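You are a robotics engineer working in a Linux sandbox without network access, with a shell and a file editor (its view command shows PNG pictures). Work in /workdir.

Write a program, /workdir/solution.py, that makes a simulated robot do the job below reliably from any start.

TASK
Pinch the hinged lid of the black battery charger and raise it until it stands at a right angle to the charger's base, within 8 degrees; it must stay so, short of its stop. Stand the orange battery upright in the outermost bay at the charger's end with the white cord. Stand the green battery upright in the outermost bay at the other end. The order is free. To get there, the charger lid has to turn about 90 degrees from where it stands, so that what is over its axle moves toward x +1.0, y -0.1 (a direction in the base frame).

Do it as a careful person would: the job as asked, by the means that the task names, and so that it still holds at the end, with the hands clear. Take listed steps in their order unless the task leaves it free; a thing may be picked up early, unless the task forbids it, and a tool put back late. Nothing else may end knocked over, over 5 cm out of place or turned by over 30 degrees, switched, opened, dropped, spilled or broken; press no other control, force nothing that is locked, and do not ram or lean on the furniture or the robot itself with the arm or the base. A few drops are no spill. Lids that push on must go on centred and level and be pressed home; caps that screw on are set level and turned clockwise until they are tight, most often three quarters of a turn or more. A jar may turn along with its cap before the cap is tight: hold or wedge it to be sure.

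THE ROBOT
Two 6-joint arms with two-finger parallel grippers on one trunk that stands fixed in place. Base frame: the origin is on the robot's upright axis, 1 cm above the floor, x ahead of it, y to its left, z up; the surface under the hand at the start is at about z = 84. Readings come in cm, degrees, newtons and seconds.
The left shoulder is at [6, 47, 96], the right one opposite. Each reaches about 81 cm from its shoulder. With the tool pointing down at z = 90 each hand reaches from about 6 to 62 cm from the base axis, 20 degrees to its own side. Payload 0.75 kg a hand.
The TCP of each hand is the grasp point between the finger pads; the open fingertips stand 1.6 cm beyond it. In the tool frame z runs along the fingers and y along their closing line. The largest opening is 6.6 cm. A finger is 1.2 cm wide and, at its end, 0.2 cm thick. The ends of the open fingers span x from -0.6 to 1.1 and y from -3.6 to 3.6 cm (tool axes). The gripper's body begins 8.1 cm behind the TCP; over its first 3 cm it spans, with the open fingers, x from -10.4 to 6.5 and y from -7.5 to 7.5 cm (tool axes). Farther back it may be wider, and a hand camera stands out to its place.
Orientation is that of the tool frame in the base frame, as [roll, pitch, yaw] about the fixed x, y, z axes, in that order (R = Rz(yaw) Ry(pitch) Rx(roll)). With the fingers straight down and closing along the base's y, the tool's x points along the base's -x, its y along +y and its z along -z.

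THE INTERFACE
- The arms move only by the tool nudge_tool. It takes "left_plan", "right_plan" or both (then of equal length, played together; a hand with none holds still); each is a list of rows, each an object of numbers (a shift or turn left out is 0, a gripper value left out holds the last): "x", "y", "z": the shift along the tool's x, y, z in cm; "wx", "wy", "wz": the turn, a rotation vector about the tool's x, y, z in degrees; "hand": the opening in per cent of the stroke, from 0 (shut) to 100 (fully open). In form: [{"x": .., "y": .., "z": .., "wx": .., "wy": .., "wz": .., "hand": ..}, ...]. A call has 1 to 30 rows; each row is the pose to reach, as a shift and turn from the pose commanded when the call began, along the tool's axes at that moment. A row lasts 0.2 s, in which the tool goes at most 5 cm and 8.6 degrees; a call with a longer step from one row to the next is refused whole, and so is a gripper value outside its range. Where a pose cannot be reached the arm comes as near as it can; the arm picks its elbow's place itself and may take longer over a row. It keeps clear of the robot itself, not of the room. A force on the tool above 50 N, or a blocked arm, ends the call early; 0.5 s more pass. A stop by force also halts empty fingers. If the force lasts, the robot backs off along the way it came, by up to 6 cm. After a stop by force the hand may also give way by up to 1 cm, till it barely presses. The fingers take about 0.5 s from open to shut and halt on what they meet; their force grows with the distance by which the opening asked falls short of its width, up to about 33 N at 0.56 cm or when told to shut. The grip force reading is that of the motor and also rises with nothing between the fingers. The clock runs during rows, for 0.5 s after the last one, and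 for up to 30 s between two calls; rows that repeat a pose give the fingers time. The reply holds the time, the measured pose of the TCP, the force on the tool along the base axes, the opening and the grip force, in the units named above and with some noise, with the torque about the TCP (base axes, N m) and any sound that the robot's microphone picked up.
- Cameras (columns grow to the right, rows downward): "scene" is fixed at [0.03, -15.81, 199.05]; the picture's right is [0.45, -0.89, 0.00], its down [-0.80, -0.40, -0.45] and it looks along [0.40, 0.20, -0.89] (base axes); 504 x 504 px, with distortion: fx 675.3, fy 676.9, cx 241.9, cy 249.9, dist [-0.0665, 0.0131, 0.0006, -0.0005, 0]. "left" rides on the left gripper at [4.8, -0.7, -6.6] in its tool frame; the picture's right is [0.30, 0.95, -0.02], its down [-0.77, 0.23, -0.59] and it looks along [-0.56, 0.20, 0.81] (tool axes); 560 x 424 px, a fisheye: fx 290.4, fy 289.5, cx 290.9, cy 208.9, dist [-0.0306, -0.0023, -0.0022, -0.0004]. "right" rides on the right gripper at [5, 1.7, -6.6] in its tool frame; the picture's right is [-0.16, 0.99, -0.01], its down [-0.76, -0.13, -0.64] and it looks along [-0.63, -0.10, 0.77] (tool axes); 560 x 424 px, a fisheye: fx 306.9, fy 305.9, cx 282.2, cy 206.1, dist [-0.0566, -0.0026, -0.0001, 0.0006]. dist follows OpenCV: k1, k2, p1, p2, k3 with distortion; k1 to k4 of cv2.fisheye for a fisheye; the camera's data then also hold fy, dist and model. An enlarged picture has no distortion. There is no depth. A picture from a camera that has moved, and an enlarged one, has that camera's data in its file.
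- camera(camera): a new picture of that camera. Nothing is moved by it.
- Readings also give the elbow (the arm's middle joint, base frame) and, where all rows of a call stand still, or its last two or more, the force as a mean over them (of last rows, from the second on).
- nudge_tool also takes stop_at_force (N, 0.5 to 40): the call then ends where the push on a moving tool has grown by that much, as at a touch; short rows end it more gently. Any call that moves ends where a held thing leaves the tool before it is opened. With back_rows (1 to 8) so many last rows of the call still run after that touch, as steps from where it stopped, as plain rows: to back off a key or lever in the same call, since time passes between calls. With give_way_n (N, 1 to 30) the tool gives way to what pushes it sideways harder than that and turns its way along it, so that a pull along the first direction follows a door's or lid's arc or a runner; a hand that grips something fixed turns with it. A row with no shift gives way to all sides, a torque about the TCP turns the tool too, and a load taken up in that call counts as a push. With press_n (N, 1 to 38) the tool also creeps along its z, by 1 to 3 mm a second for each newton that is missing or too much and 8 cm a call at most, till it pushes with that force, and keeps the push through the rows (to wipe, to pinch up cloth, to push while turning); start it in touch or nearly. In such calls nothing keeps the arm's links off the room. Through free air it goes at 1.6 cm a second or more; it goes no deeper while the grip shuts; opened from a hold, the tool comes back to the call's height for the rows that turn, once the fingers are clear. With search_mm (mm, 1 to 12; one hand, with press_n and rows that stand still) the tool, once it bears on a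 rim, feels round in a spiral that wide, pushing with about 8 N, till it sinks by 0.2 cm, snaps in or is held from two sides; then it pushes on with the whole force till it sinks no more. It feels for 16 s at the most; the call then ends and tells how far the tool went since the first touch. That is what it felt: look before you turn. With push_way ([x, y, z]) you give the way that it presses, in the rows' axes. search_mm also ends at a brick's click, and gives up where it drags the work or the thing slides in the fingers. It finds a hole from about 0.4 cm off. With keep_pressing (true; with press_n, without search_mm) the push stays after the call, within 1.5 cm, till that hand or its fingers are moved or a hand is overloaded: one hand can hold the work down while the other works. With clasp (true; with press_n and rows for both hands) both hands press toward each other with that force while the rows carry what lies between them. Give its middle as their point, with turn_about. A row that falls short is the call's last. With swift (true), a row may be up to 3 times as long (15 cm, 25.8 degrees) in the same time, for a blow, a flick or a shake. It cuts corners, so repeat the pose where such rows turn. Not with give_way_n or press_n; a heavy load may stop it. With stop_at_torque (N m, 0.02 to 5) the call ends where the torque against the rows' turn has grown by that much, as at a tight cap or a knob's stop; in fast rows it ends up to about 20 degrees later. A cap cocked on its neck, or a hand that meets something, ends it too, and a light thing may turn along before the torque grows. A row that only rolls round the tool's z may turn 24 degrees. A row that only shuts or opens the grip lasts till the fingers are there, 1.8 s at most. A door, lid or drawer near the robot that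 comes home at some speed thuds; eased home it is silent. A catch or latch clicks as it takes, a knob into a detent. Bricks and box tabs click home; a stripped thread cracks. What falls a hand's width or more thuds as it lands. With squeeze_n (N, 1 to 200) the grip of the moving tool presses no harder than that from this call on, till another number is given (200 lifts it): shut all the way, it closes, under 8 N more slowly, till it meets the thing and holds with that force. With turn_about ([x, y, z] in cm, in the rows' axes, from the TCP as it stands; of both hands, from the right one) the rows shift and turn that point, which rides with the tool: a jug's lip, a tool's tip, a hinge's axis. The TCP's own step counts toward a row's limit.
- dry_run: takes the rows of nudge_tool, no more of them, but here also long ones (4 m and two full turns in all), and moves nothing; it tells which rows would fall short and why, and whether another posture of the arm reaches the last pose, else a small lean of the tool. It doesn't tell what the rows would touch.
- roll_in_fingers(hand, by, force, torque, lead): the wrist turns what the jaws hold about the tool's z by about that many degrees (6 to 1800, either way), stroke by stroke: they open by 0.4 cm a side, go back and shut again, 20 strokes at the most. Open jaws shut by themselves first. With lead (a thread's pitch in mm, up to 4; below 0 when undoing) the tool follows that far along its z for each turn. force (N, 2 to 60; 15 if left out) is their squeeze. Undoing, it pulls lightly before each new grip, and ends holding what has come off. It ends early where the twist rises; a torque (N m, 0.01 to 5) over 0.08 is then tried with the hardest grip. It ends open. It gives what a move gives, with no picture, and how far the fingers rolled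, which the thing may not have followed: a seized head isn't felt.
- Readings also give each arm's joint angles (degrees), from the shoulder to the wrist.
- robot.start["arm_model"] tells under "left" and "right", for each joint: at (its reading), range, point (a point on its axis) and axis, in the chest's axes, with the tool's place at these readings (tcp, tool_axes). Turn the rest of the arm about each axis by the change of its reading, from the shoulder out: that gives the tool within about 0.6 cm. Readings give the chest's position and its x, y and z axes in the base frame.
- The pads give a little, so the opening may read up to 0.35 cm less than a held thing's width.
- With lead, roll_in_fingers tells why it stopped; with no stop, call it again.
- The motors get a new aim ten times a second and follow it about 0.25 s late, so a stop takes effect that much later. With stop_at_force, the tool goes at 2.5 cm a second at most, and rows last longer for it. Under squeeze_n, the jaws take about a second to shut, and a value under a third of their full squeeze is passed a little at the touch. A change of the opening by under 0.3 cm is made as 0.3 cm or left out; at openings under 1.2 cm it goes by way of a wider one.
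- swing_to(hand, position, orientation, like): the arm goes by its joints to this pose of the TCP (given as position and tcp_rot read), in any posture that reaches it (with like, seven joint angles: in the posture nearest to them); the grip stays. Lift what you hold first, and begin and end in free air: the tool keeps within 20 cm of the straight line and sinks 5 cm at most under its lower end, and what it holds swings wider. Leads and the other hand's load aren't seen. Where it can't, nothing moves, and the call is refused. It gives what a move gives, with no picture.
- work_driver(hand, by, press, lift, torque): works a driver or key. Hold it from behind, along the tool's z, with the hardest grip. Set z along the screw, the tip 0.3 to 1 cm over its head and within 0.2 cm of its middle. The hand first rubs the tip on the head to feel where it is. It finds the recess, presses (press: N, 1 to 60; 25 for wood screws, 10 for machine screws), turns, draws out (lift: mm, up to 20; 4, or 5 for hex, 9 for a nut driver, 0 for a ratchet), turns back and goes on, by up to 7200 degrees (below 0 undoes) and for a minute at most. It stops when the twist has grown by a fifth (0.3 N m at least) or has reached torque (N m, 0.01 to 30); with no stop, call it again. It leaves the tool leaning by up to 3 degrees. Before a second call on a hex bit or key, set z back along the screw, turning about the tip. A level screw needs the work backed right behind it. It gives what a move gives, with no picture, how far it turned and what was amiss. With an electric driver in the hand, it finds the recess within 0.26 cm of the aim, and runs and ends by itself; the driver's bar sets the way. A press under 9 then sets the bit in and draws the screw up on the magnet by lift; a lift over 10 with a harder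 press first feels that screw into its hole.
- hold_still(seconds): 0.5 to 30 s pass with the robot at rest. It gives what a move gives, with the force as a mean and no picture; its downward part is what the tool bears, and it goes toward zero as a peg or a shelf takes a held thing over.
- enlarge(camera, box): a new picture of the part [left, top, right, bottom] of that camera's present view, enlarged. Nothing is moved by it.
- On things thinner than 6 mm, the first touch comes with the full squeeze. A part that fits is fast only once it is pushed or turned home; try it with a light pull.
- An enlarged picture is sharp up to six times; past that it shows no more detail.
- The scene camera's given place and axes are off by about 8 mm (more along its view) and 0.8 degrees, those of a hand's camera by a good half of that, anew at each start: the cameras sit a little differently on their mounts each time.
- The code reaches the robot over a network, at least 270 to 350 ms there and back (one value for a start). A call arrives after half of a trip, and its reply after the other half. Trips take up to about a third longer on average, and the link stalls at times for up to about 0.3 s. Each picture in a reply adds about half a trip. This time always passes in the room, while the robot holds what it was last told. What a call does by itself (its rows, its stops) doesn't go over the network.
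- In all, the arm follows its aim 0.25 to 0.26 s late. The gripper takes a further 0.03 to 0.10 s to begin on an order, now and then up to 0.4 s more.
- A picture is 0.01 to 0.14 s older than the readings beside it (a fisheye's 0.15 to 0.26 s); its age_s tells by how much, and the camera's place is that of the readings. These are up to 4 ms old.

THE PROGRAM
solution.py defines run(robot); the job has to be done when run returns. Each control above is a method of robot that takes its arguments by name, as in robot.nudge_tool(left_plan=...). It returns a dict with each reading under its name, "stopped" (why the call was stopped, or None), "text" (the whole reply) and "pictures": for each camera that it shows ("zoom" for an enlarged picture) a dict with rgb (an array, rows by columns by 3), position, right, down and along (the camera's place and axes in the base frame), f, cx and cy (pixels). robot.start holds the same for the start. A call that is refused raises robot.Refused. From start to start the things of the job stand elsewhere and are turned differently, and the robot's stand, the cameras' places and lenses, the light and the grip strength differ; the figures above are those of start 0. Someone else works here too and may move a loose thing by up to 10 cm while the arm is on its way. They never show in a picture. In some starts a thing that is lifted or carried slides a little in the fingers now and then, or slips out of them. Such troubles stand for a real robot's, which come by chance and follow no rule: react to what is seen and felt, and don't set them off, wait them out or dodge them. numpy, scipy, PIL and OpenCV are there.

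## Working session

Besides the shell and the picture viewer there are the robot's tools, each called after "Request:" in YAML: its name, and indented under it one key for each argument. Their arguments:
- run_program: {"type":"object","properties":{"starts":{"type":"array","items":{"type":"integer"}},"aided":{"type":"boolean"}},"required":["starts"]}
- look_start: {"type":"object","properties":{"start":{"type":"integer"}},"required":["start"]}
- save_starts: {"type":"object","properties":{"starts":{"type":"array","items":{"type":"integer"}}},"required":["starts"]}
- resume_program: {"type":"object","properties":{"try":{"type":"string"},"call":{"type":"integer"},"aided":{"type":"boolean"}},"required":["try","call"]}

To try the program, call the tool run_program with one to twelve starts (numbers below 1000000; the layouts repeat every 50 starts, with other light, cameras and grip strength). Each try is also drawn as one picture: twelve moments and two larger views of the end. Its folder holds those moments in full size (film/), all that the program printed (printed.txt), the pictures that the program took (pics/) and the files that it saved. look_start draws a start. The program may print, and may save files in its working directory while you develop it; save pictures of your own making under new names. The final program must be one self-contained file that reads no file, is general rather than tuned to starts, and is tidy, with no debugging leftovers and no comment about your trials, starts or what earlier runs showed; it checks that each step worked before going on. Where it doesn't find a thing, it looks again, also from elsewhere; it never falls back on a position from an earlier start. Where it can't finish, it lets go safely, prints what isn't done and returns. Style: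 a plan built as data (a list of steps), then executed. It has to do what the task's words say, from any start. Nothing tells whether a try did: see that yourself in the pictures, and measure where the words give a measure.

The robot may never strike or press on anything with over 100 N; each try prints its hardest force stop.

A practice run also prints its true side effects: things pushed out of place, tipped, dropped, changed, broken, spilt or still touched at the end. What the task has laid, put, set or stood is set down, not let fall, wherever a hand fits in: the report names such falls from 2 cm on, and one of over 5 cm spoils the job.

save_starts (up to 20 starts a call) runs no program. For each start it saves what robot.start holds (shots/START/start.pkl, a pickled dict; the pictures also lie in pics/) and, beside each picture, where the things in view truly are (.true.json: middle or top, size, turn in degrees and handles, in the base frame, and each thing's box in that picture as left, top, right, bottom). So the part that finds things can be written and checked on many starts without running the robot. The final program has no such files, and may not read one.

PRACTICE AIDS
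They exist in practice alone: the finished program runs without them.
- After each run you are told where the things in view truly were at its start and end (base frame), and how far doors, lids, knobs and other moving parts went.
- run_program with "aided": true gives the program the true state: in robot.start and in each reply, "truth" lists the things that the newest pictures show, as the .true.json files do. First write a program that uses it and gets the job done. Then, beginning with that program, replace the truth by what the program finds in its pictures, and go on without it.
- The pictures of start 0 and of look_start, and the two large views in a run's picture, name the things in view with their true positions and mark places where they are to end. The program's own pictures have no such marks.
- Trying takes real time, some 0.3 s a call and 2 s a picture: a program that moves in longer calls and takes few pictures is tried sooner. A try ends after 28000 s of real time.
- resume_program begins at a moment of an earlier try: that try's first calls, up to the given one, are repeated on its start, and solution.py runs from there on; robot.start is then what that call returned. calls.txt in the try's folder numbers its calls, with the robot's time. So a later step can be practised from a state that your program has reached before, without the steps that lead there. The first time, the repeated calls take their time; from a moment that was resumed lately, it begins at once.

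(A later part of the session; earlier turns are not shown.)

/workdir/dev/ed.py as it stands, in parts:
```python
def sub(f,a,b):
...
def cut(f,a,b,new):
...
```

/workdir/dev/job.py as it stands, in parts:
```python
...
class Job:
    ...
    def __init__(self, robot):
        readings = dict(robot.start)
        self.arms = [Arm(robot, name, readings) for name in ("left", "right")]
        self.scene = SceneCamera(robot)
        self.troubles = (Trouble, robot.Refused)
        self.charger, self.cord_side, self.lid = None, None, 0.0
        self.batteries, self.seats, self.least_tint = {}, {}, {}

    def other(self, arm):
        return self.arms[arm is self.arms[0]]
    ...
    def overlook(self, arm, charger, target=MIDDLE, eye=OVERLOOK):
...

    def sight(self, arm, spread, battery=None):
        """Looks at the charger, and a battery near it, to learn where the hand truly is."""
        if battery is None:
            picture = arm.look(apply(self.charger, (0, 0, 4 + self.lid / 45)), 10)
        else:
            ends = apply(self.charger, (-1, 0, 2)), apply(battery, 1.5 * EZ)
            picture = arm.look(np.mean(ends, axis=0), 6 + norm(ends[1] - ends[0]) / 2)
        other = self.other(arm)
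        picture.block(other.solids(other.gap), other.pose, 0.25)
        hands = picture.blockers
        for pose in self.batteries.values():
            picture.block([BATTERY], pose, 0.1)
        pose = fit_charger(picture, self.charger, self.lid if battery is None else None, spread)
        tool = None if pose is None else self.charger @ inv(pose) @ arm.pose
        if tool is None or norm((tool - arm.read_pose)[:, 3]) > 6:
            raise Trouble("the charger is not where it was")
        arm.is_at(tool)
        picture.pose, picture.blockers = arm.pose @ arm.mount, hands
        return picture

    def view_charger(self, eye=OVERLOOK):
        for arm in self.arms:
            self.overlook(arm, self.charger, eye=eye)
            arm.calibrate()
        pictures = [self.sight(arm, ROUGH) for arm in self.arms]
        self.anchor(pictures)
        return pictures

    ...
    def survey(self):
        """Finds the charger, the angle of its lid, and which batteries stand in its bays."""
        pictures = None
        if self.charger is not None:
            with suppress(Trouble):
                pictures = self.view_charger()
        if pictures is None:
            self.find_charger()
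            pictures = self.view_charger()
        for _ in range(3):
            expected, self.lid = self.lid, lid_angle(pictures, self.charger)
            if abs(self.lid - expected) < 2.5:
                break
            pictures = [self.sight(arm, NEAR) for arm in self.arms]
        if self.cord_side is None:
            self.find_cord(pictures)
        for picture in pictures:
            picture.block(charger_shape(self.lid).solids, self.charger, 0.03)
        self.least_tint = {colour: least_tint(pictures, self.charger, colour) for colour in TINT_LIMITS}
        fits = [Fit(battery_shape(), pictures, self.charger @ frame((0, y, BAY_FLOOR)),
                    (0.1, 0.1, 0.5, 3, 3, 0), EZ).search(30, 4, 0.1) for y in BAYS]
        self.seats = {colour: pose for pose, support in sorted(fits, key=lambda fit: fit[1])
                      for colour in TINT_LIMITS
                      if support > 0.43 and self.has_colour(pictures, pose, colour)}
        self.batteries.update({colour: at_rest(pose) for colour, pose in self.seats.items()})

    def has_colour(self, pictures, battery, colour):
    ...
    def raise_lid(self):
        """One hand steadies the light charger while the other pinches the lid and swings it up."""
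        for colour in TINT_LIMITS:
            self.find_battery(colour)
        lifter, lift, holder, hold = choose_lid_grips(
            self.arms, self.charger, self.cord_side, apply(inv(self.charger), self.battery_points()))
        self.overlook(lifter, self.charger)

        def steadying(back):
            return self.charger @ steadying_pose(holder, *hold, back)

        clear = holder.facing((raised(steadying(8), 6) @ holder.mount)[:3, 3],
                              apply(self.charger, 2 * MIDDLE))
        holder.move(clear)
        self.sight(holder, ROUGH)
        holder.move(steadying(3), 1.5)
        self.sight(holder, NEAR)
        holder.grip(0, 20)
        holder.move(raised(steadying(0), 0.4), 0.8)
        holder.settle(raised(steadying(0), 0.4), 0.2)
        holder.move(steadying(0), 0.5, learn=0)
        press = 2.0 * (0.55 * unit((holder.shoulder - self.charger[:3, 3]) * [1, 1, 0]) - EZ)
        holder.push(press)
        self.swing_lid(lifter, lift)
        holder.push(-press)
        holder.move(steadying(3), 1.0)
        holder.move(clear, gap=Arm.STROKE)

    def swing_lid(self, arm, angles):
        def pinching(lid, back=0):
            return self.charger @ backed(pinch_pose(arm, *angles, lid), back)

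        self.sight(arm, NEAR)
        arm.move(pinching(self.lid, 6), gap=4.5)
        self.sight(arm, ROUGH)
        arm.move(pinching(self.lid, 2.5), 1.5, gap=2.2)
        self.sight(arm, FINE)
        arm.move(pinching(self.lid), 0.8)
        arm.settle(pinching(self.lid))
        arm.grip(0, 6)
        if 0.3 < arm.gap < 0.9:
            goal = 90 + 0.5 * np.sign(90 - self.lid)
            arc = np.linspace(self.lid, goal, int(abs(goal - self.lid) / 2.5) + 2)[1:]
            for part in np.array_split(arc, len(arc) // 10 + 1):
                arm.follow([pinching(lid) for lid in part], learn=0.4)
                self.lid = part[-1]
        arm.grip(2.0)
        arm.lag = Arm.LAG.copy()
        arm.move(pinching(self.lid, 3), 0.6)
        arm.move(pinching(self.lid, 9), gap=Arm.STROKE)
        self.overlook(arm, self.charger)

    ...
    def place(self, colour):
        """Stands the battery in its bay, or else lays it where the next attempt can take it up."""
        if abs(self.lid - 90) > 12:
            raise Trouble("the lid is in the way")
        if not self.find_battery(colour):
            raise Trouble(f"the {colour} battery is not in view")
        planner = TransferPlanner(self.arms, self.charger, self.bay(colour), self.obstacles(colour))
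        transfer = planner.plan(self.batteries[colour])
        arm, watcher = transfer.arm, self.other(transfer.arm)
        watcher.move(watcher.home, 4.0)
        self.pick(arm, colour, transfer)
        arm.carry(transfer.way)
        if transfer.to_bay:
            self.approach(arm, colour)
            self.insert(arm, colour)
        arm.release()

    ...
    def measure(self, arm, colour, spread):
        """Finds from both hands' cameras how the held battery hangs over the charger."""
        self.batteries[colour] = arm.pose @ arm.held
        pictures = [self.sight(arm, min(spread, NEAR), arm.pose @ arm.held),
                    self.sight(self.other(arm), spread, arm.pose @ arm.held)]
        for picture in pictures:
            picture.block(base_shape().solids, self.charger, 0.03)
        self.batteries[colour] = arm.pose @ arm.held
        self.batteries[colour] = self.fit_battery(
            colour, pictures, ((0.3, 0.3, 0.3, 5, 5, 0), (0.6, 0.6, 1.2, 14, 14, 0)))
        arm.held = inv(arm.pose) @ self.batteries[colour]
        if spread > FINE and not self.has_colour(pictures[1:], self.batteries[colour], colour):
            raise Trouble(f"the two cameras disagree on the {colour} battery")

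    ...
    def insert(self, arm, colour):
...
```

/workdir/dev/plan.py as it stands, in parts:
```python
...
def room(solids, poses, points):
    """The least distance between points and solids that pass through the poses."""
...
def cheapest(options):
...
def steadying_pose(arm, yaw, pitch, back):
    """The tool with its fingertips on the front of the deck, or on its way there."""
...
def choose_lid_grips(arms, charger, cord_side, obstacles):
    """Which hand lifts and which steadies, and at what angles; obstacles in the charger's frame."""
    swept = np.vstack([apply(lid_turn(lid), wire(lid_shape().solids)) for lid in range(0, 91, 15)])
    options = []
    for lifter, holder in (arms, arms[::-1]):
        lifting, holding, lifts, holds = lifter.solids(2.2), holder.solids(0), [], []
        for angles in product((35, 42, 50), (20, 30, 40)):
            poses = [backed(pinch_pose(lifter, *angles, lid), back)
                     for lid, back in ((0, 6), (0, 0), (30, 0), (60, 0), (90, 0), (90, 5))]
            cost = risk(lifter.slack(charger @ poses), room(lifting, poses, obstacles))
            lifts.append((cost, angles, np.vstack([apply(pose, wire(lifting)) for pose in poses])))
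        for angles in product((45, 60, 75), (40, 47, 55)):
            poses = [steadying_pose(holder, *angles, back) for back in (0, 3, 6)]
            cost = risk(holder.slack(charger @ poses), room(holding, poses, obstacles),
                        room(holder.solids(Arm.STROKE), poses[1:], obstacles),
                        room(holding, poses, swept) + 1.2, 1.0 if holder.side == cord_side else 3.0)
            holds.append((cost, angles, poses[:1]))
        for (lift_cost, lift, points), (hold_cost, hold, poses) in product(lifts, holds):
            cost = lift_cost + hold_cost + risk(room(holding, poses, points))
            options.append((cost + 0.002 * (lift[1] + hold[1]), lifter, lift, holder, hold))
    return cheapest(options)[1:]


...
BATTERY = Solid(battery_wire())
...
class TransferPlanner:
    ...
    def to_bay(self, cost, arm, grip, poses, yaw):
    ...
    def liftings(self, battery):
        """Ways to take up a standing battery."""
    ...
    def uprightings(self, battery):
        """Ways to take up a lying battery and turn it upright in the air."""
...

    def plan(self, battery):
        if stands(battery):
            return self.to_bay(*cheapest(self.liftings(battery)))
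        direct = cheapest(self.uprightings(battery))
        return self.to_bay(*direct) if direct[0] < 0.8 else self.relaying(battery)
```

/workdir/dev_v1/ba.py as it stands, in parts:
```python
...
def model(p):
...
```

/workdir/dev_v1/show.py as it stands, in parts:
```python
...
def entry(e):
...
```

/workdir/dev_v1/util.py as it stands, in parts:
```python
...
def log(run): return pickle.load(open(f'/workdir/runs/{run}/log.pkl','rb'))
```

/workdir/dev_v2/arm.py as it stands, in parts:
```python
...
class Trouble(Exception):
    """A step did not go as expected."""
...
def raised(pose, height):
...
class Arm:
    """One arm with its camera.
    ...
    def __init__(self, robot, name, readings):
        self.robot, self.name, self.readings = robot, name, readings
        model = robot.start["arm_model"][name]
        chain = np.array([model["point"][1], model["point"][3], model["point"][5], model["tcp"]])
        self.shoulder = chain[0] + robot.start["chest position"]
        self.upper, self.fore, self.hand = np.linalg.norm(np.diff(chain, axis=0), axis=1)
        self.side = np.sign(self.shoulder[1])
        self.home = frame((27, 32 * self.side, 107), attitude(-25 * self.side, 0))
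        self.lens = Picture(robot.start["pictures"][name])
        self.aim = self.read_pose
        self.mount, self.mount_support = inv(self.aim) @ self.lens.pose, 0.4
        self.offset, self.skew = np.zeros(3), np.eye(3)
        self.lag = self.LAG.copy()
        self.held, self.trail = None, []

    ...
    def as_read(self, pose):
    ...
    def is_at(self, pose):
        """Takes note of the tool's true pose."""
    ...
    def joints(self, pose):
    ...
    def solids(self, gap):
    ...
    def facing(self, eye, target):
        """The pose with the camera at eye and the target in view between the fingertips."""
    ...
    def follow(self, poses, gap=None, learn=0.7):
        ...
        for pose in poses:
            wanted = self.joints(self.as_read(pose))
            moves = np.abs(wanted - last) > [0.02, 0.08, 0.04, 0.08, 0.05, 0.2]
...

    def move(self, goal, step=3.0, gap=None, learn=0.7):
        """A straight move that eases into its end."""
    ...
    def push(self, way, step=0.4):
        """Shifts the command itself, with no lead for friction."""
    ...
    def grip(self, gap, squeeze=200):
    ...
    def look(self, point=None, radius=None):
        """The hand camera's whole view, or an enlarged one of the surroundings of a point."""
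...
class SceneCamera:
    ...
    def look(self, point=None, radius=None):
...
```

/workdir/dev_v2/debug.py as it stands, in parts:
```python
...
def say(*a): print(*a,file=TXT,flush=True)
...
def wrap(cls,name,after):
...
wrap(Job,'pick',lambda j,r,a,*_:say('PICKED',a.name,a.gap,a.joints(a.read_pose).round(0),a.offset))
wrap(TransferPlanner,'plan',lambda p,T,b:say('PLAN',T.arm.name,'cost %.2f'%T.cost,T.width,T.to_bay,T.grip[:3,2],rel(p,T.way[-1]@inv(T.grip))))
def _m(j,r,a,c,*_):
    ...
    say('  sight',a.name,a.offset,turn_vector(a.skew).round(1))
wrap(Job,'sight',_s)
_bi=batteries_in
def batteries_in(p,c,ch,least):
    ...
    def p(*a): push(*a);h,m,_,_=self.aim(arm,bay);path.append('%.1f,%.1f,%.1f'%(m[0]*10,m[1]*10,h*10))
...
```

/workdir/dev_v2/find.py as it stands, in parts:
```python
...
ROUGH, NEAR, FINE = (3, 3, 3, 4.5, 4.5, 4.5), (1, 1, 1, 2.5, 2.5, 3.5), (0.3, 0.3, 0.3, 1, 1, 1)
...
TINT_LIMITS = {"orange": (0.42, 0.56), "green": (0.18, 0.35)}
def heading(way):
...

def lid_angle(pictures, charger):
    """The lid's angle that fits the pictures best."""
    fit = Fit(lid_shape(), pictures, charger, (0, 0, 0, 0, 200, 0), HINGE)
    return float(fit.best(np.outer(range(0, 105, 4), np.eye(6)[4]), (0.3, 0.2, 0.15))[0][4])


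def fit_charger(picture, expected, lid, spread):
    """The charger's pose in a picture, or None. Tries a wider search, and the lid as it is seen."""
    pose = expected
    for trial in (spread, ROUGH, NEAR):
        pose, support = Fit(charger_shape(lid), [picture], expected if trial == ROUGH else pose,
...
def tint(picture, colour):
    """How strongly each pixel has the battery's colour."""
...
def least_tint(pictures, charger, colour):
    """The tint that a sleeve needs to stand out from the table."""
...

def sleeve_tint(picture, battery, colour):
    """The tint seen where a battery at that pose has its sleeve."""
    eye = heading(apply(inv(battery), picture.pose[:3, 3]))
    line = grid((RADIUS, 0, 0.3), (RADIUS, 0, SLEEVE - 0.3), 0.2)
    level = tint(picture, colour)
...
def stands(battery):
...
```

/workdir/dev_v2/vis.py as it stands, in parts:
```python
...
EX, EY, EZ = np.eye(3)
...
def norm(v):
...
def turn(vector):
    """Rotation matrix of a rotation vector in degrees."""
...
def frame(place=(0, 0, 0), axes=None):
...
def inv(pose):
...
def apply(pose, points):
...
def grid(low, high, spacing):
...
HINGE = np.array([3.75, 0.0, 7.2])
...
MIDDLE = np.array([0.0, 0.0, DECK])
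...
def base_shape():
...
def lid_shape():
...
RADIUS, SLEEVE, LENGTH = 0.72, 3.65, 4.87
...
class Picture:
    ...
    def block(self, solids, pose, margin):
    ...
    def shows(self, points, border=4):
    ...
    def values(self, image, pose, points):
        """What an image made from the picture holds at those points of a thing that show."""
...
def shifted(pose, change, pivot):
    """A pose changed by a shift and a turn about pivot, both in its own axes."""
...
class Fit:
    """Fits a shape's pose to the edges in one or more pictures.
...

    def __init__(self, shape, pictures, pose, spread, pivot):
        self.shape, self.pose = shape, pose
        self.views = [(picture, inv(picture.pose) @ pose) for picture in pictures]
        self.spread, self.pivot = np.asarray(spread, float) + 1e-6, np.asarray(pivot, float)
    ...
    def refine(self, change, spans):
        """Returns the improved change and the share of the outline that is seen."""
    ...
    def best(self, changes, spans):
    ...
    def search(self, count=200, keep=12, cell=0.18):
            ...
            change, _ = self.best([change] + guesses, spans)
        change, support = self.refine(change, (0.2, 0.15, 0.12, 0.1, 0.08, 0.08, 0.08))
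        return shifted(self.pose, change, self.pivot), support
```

View /workdir/pics/a.png

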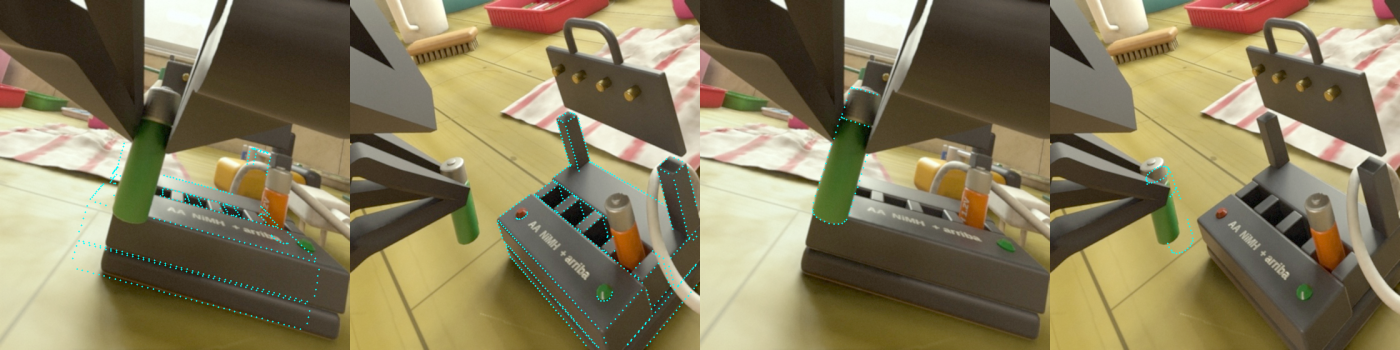

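```bash
cd /workdir && cp -r dev dev_v3 && cd dev && python3 - <<'E'
from ed import *
# lid angle against the base alone
cut('find.py','def lid_angle','def fit_charger','''def lid_angle(pictures, charger):
    """The angle between the charger's base and its lid, each fitted by itself."""
    fit = Fit(lid_shape(), pictures, charger, (0, 0, 0, 0, 200, 0), HINGE)
    for k, (picture, view) in enumerate(fit.views):
        change, _ = Fit(base_shape(), [picture], charger, NEAR, MIDDLE).refine(np.zeros(6), Fit.POLISH)
        fit.views[k] = picture, shifted(view, change, MIDDLE)
    return float(fit.best(np.outer(range(0, 105, 4), np.eye(6)[4]), (0.3, 0.2, 0.15))[0][4])


''')
sub('vis.py','''    """

    def __init__(self, shape, pictures''','''    """

    POLISH = (0.2, 0.15, 0.12, 0.1, 0.08, 0.08, 0.08)

    def __init__(self, shape, pictures''')
sub('vis.py','self.refine(change, (0.2, 0.15, 0.12, 0.1, 0.08, 0.08, 0.08))','self.refine(change, self.POLISH)')
# joint limits
sub('arm.py','''        self.side = np.sign''','''        self.limits = (np.delete(model["range"], 2, axis=0) + [3, -3]).T
        self.side = np.sign''')
sub('arm.py','wanted = self.joints(self.as_read(pose))','wanted = np.clip(self.joints(self.as_read(pose)), *self.limits)')
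# sight / track
cut('job.py','    def sight(self','    def view_charger','''    def locate(self, arm, spread, battery=None):
        """A picture of the charger, and of a battery near it, and the charger's pose as seen there."""
        if battery is None:
            picture = arm.look(apply(self.charger, (0, 0, 4 + self.lid / 45)), 10)
        else:
            ends = apply(self.charger, (-1, 0, 2)), apply(battery, 1.5 * EZ)
            picture = arm.look(np.mean(ends, axis=0), 6 + norm(ends[1] - ends[0]) / 2)
        other = self.other(arm)
        picture.block(other.solids(other.gap), other.pose, 0.25)
        hands = picture.blockers
        for pose in self.batteries.values():
            picture.block([BATTERY], pose, 0.1)
        seen = fit_charger(picture, self.charger, self.lid if battery is None else None, spread)
        if seen is None:
            raise Trouble("the charger is not where it was")
        picture.blockers = hands
        return picture, seen

    def sight(self, arm, spread, battery=None):
        """Looks at the charger to learn where the hand truly is."""
        picture, seen = self.locate(arm, spread, battery)
        tool = self.charger @ inv(seen) @ arm.pose
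        if norm((tool - arm.read_pose)[:, 3]) > 6:
            raise Trouble("the charger has moved")
        arm.is_at(tool)
        picture.pose = arm.pose @ arm.mount
        return picture

    def track(self, arm):
        """Looks with a hand that has kept still, to learn how far the charger has slid."""
        _, seen = self.locate(arm, NEAR)
        slide = apply(seen - self.charger, MIDDLE) * [1, 1, 0]
        self.charger = frame(self.charger[:3, 3] + slide, turn(heading(seen[:3, 0]) * EZ))
        if norm(slide) > 2.5:
            raise Trouble("the charger has moved")

''')
cut('job.py','''        self.overlook(lifter, self.charger)

        def steadying''','''        holder.move(raised(steadying(0), 0.4), 0.8)''','''        self.overlook(lifter, self.charger)
        self.sight(lifter, ROUGH)

        def steadying(back):
            return self.charger @ steadying_pose(holder, *hold, back)

        clear = holder.facing((raised(steadying(8), 6) @ holder.mount)[:3, 3],
                              apply(self.charger, 2 * MIDDLE))
        holder.move(clear)
        self.sight(holder, ROUGH)
        holder.grip(0, 20)
        holder.move(steadying(3), 1.5)
        self.sight(holder, NEAR)
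''')
sub('job.py','''        holder.push(press)
''','''        holder.push(press)
        self.track(lifter)
''')
sub('job.py','''        holder.move(clear, gap=Arm.STROKE)
''','''        holder.move(clear)
        holder.grip(Arm.STROKE)
''')
sub('job.py','''        self.sight(arm, NEAR)
        arm.move(pinching(self.lid, 6), gap=4.5)''','''        arm.move(pinching(self.lid, 6), gap=4.5)''')
sub('plan.py','''                        room(holder.solids(Arm.STROKE), poses[1:], obstacles),
''','')
sub('job.py','''        if spread > FINE and not self.has_colour(pictures[1:], self.batteries[colour], colour):
''','''        foot = apply(inv(pictures[1].pose) @ self.batteries[colour], grid(0.3 * EZ, 1.2 * EZ, 0.3))
        if (spread > FINE and pictures[1].shows(foot).all()
                and not self.has_colour(pictures[1:], self.batteries[colour], colour)):
''')
E
cd ..; cat > dev/l2.py <<'E'
import sys,glob; sys.path.insert(0,'/workdir/dev')
from show import *
for r in sorted(sum((glob.glob('/workdir/runs/%s_start*'%a) for a in sys.argv[1:]),[])):
  L=log(r.split('/')[-1]);out=[]
  for k,e in enumerate(L):
    if e['by']=='fit_battery' and len(e['pics'])==2 and L[k-1]['by']=='fit_charger' and L[k-1]['spread'][0]>0.5:
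        sh,ps=entry(e);p=ps[1]
        v=p.shows(apply(inv(p.pose)@e['pose'],grid(0.3*EZ,1.2*EZ,0.3))).sum()
        t=max(sleeve_tint(p,e['pose'],c)-l for c,l in(('orange',.5),('green',.2)))
        p.blockers=[]
        eye=heading(apply(inv(e['pose']),p.pose[:3,3]))
        pts=grid((RADIUS,-0.2,0.2),(RADIUS,0.2,0.8),0.1)@turn(eye*EZ).T
        u=max(np.median(p.values(tint(p,c),e['pose'],pts))-l for c,l in(('orange',.5),('green',.2)))
        out.append('%d %.2f %.2f'%(v,t,u))
  print(r[-11:],*out[:6],sep=' | ')
E
python3 dev/l2.py 016 013 & python3 dev/l2.py 017 > /tmp/o17; wait; cat /tmp/o17
```

```text
013_start14 | 3 0.39 0.32 | 4 0.37 0.31 | 4 0.47 0.48 | 4 0.57 0.57
013_start15 | 2 0.47 0.46 | 4 0.49 0.47 | 4 0.65 0.52 | 4 0.58 0.63
013_start17 | 2 0.29 0.27 | 4 0.35 0.33 | 4 0.57 0.49 | 4 0.55 0.61
013_start20 | 4 -0.21 -0.21 | 4 0.48 0.43 | 4 0.47 0.42 | 4 0.51 0.29 | 3 0.59 0.40
013_start23 | 2 0.24 0.22 | 4 0.27 0.25 | 4 0.48 0.45 | 4 0.54 0.54
/013_start3 | 4 0.29 0.27 | 4 0.30 0.26 | 4 0.37 0.35 | 4 0.36 0.32
016_start12 | 4 0.30 0.26 | 2 0.35 0.31 | 4 0.45 0.31 | 4 0.37 0.40
016_start13 | 4 0.28 0.23 | 4 0.27 0.26 | 4 0.58 0.51 | 4 0.54 0.54
016_start16 | 4 0.44 0.43 | 4 0.45 0.42 | 2 0.52 0.47 | 4 0.53 0.53
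016_start18 | 4 0.35 0.35 | 4 0.35 0.34 | 4 0.48 0.45 | 4 0.45 0.43
016_start19 | 2 0.33 0.27 | 4 0.37 0.29 | 4 0.37 0.37 | 4 0.44 0.43
016_start20 | 4 0.48 0.43 | 4 0.47 0.42 | 4 0.32 0.36 | 4 0.45 0.47
016_start22 | 4 0.28 0.29 | 4 0.29 0.27 | 4 0.44 0.48 | 4 0.57 0.56
016_start24 | 2 0.28 0.25 | 4 0.26 0.22 | 4 0.55 0.50 | 4 0.51 0.51
016_start25 | 1 0.31 0.30 | 4 0.38 0.33 | 4 0.41 0.38 | 4 0.45 0.46
016_start26 | 2 0.42 0.44 | 4 0.51 0.44 | 4 0.41 0.43 | 4 0.54 0.54
016_start27 | 4 0.37 0.31 | 4 0.34 0.29 | 4 0.54 0.46 | 4 0.53 0.55
016_start28 | 4 0.41 0.36 | 4 0.43 0.35 | 4 0.52 0.44 | 4 0.58 0.52
017_start29 | 4 0.26 0.23 | 4 0.27 0.20 | 4 0.41 0.39 | 4 0.42 0.43
017_start30 | 0 0.37 0.38 | 4 0.37 0.36 | 2 -0.11 -0.11 | 3 0.67 0.35 | 4 0.37 0.45
017_start31 | 3 0.24 0.18 | 4 0.23 0.19 | 3 0.55 0.36 | 4 0.44 0.47
017_start32 | 4 0.31 0.29 | 4 0.29 0.30 | 4 0.65 0.58 | 4 0.61 0.64
017_start33 | 0 -0.18 0.33 | 0 -0.15 0.32 | 0 -0.17 0.33 | 0 -0.17 0.33 | 0 -0.17 0.33 | 0 -0.19 0.32
017_start34 | 4 0.20 0.16 | 4 0.20 0.18 | 4 0.44 0.35 | 4 0.41 0.42
017_start35 | 4 0.29 0.30 | 4 0.28 0.31 | 4 0.69 0.49 | 4 0.53 0.54
017_start36 | 0 0.21 0.27 | 4 0.34 0.28 | 4 0.43 0.54 | 3 0.51 0.52
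017_start37 | 4 0.55 0.47 | 4 0.50 0.47 | 3 0.71 0.38 | 4 0.48 0.41
017_start38 | 0 0.29 0.33 | 4 0.38 0.34 | 4 0.31 0.32 | 4 0.42 0.45
017_start39 | 2 0.33 0.30 | 4 0.33 0.28 | 4 0.39 0.46 | 4 0.45 0.51
```

```bash
cd /workdir/dev && python3 - <<'E'
from ed import *
cut('job.py','        foot = apply(inv(pictures[1]','            raise Trouble(f"the two cameras','''        pictures[1].blockers = []
        foot = sleeve_tint(pictures[1], self.batteries[colour], colour, up_to=0.7)
        if spread != FINE and foot < self.least_tint[colour]:
''')
sub('find.py','def sleeve_tint(picture, battery, colour):','def sleeve_tint(picture, battery, colour, up_to=SLEEVE - 0.3):')
sub('find.py','(RADIUS, 0, SLEEVE - 0.3), 0.2)','(RADIUS, 0, up_to), 0.2)')
# vary the arm after failures
sub('plan.py','''    def plan(self, battery):
        if stands(battery):
            return self.to_bay(*cheapest(self.liftings(battery)))
        direct = cheapest(self.uprightings(battery))
''','''    def plan(self, battery, tries):
        """The best transfer; an arm counts for less the more tries it has had."""
        def best(options):
            return cheapest((cost + min(0.1 * tries[arm] ** 2, 0.8), arm, *rest) for cost, arm, *rest in options)

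        if stands(battery):
            return self.to_bay(*best(self.liftings(battery)))
        direct = best(self.uprightings(battery))
''')
sub('job.py','''planner.plan(self.batteries[colour])
        arm, watcher = transfer.arm, self.other(transfer.arm)
''','''planner.plan(self.batteries[colour], self.tries[colour])
        arm, watcher = transfer.arm, self.other(transfer.arm)
        self.tries[colour] = self.tries[colour] + Counter([arm]) if transfer.to_bay else Counter()
''')
sub('job.py','''self.least_tint = {}, {}, {}
''','''self.least_tint = {}, {}, {}
        self.tries = {colour: Counter() for colour in TINT_LIMITS}
''')
sub('debug.py',"lambda p,T,b:say('PLAN'","lambda p,T,b,t:say('PLAN'")
sub('debug.py',"wrap(Job,'sight',_s)","wrap(Job,'sight',_s)\nwrap(Job,'track',lambda j,r,a:say('TRACK',j.charger[:3,3],'yaw %.1f'%heading(j.charger[:3,0])))")
E
sh build.sh debug.py; grep -n "def raise_lid" -A32 job.py
```

```text
208:    def raise_lid(self):
209-        """One hand steadies the light charger while the other pinches the lid and swings it up."""
210-        for colour in TINT_LIMITS:
211-            self.find_battery(colour)
212-        lifter, lift, holder, hold = choose_lid_grips(
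213-            self.arms, self.charger, self.cord_side, apply(inv(self.charger), self.battery_points()))
214-        self.overlook(lifter, self.charger)
215-        self.sight(lifter, ROUGH)
216-
217-        def steadying(back):
218-            return self.charger @ steadying_pose(holder, *hold, back)
219-
220-        clear = holder.facing((raised(steadying(8), 6) @ holder.mount)[:3, 3],
221-                              apply(self.charger, 2 * MIDDLE))
222-        holder.move(clear)
223-        self.sight(holder, ROUGH)
224-        holder.grip(0, 20)
225-        holder.move(steadying(3), 1.5)
226-        self.sight(holder, NEAR)
227-        holder.move(raised(steadying(0), 0.4), 0.8)
228-        holder.settle(raised(steadying(0), 0.4), 0.2)
229-        holder.move(steadying(0), 0.5, learn=0)
230-        press = 2.0 * (0.55 * unit((holder.shoulder - self.charger[:3, 3]) * [1, 1, 0]) - EZ)
231-        holder.push(press)
232-        self.track(lifter)
233-        self.swing_lid(lifter, lift)
234-        holder.push(-press)
235-        holder.move(steadying(3), 1.0)
236-        holder.move(clear)
237-        holder.grip(Arm.STROKE)
238-
239-    def swing_lid(self, arm, angles):
240-        def pinching(lid, back=0):
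```

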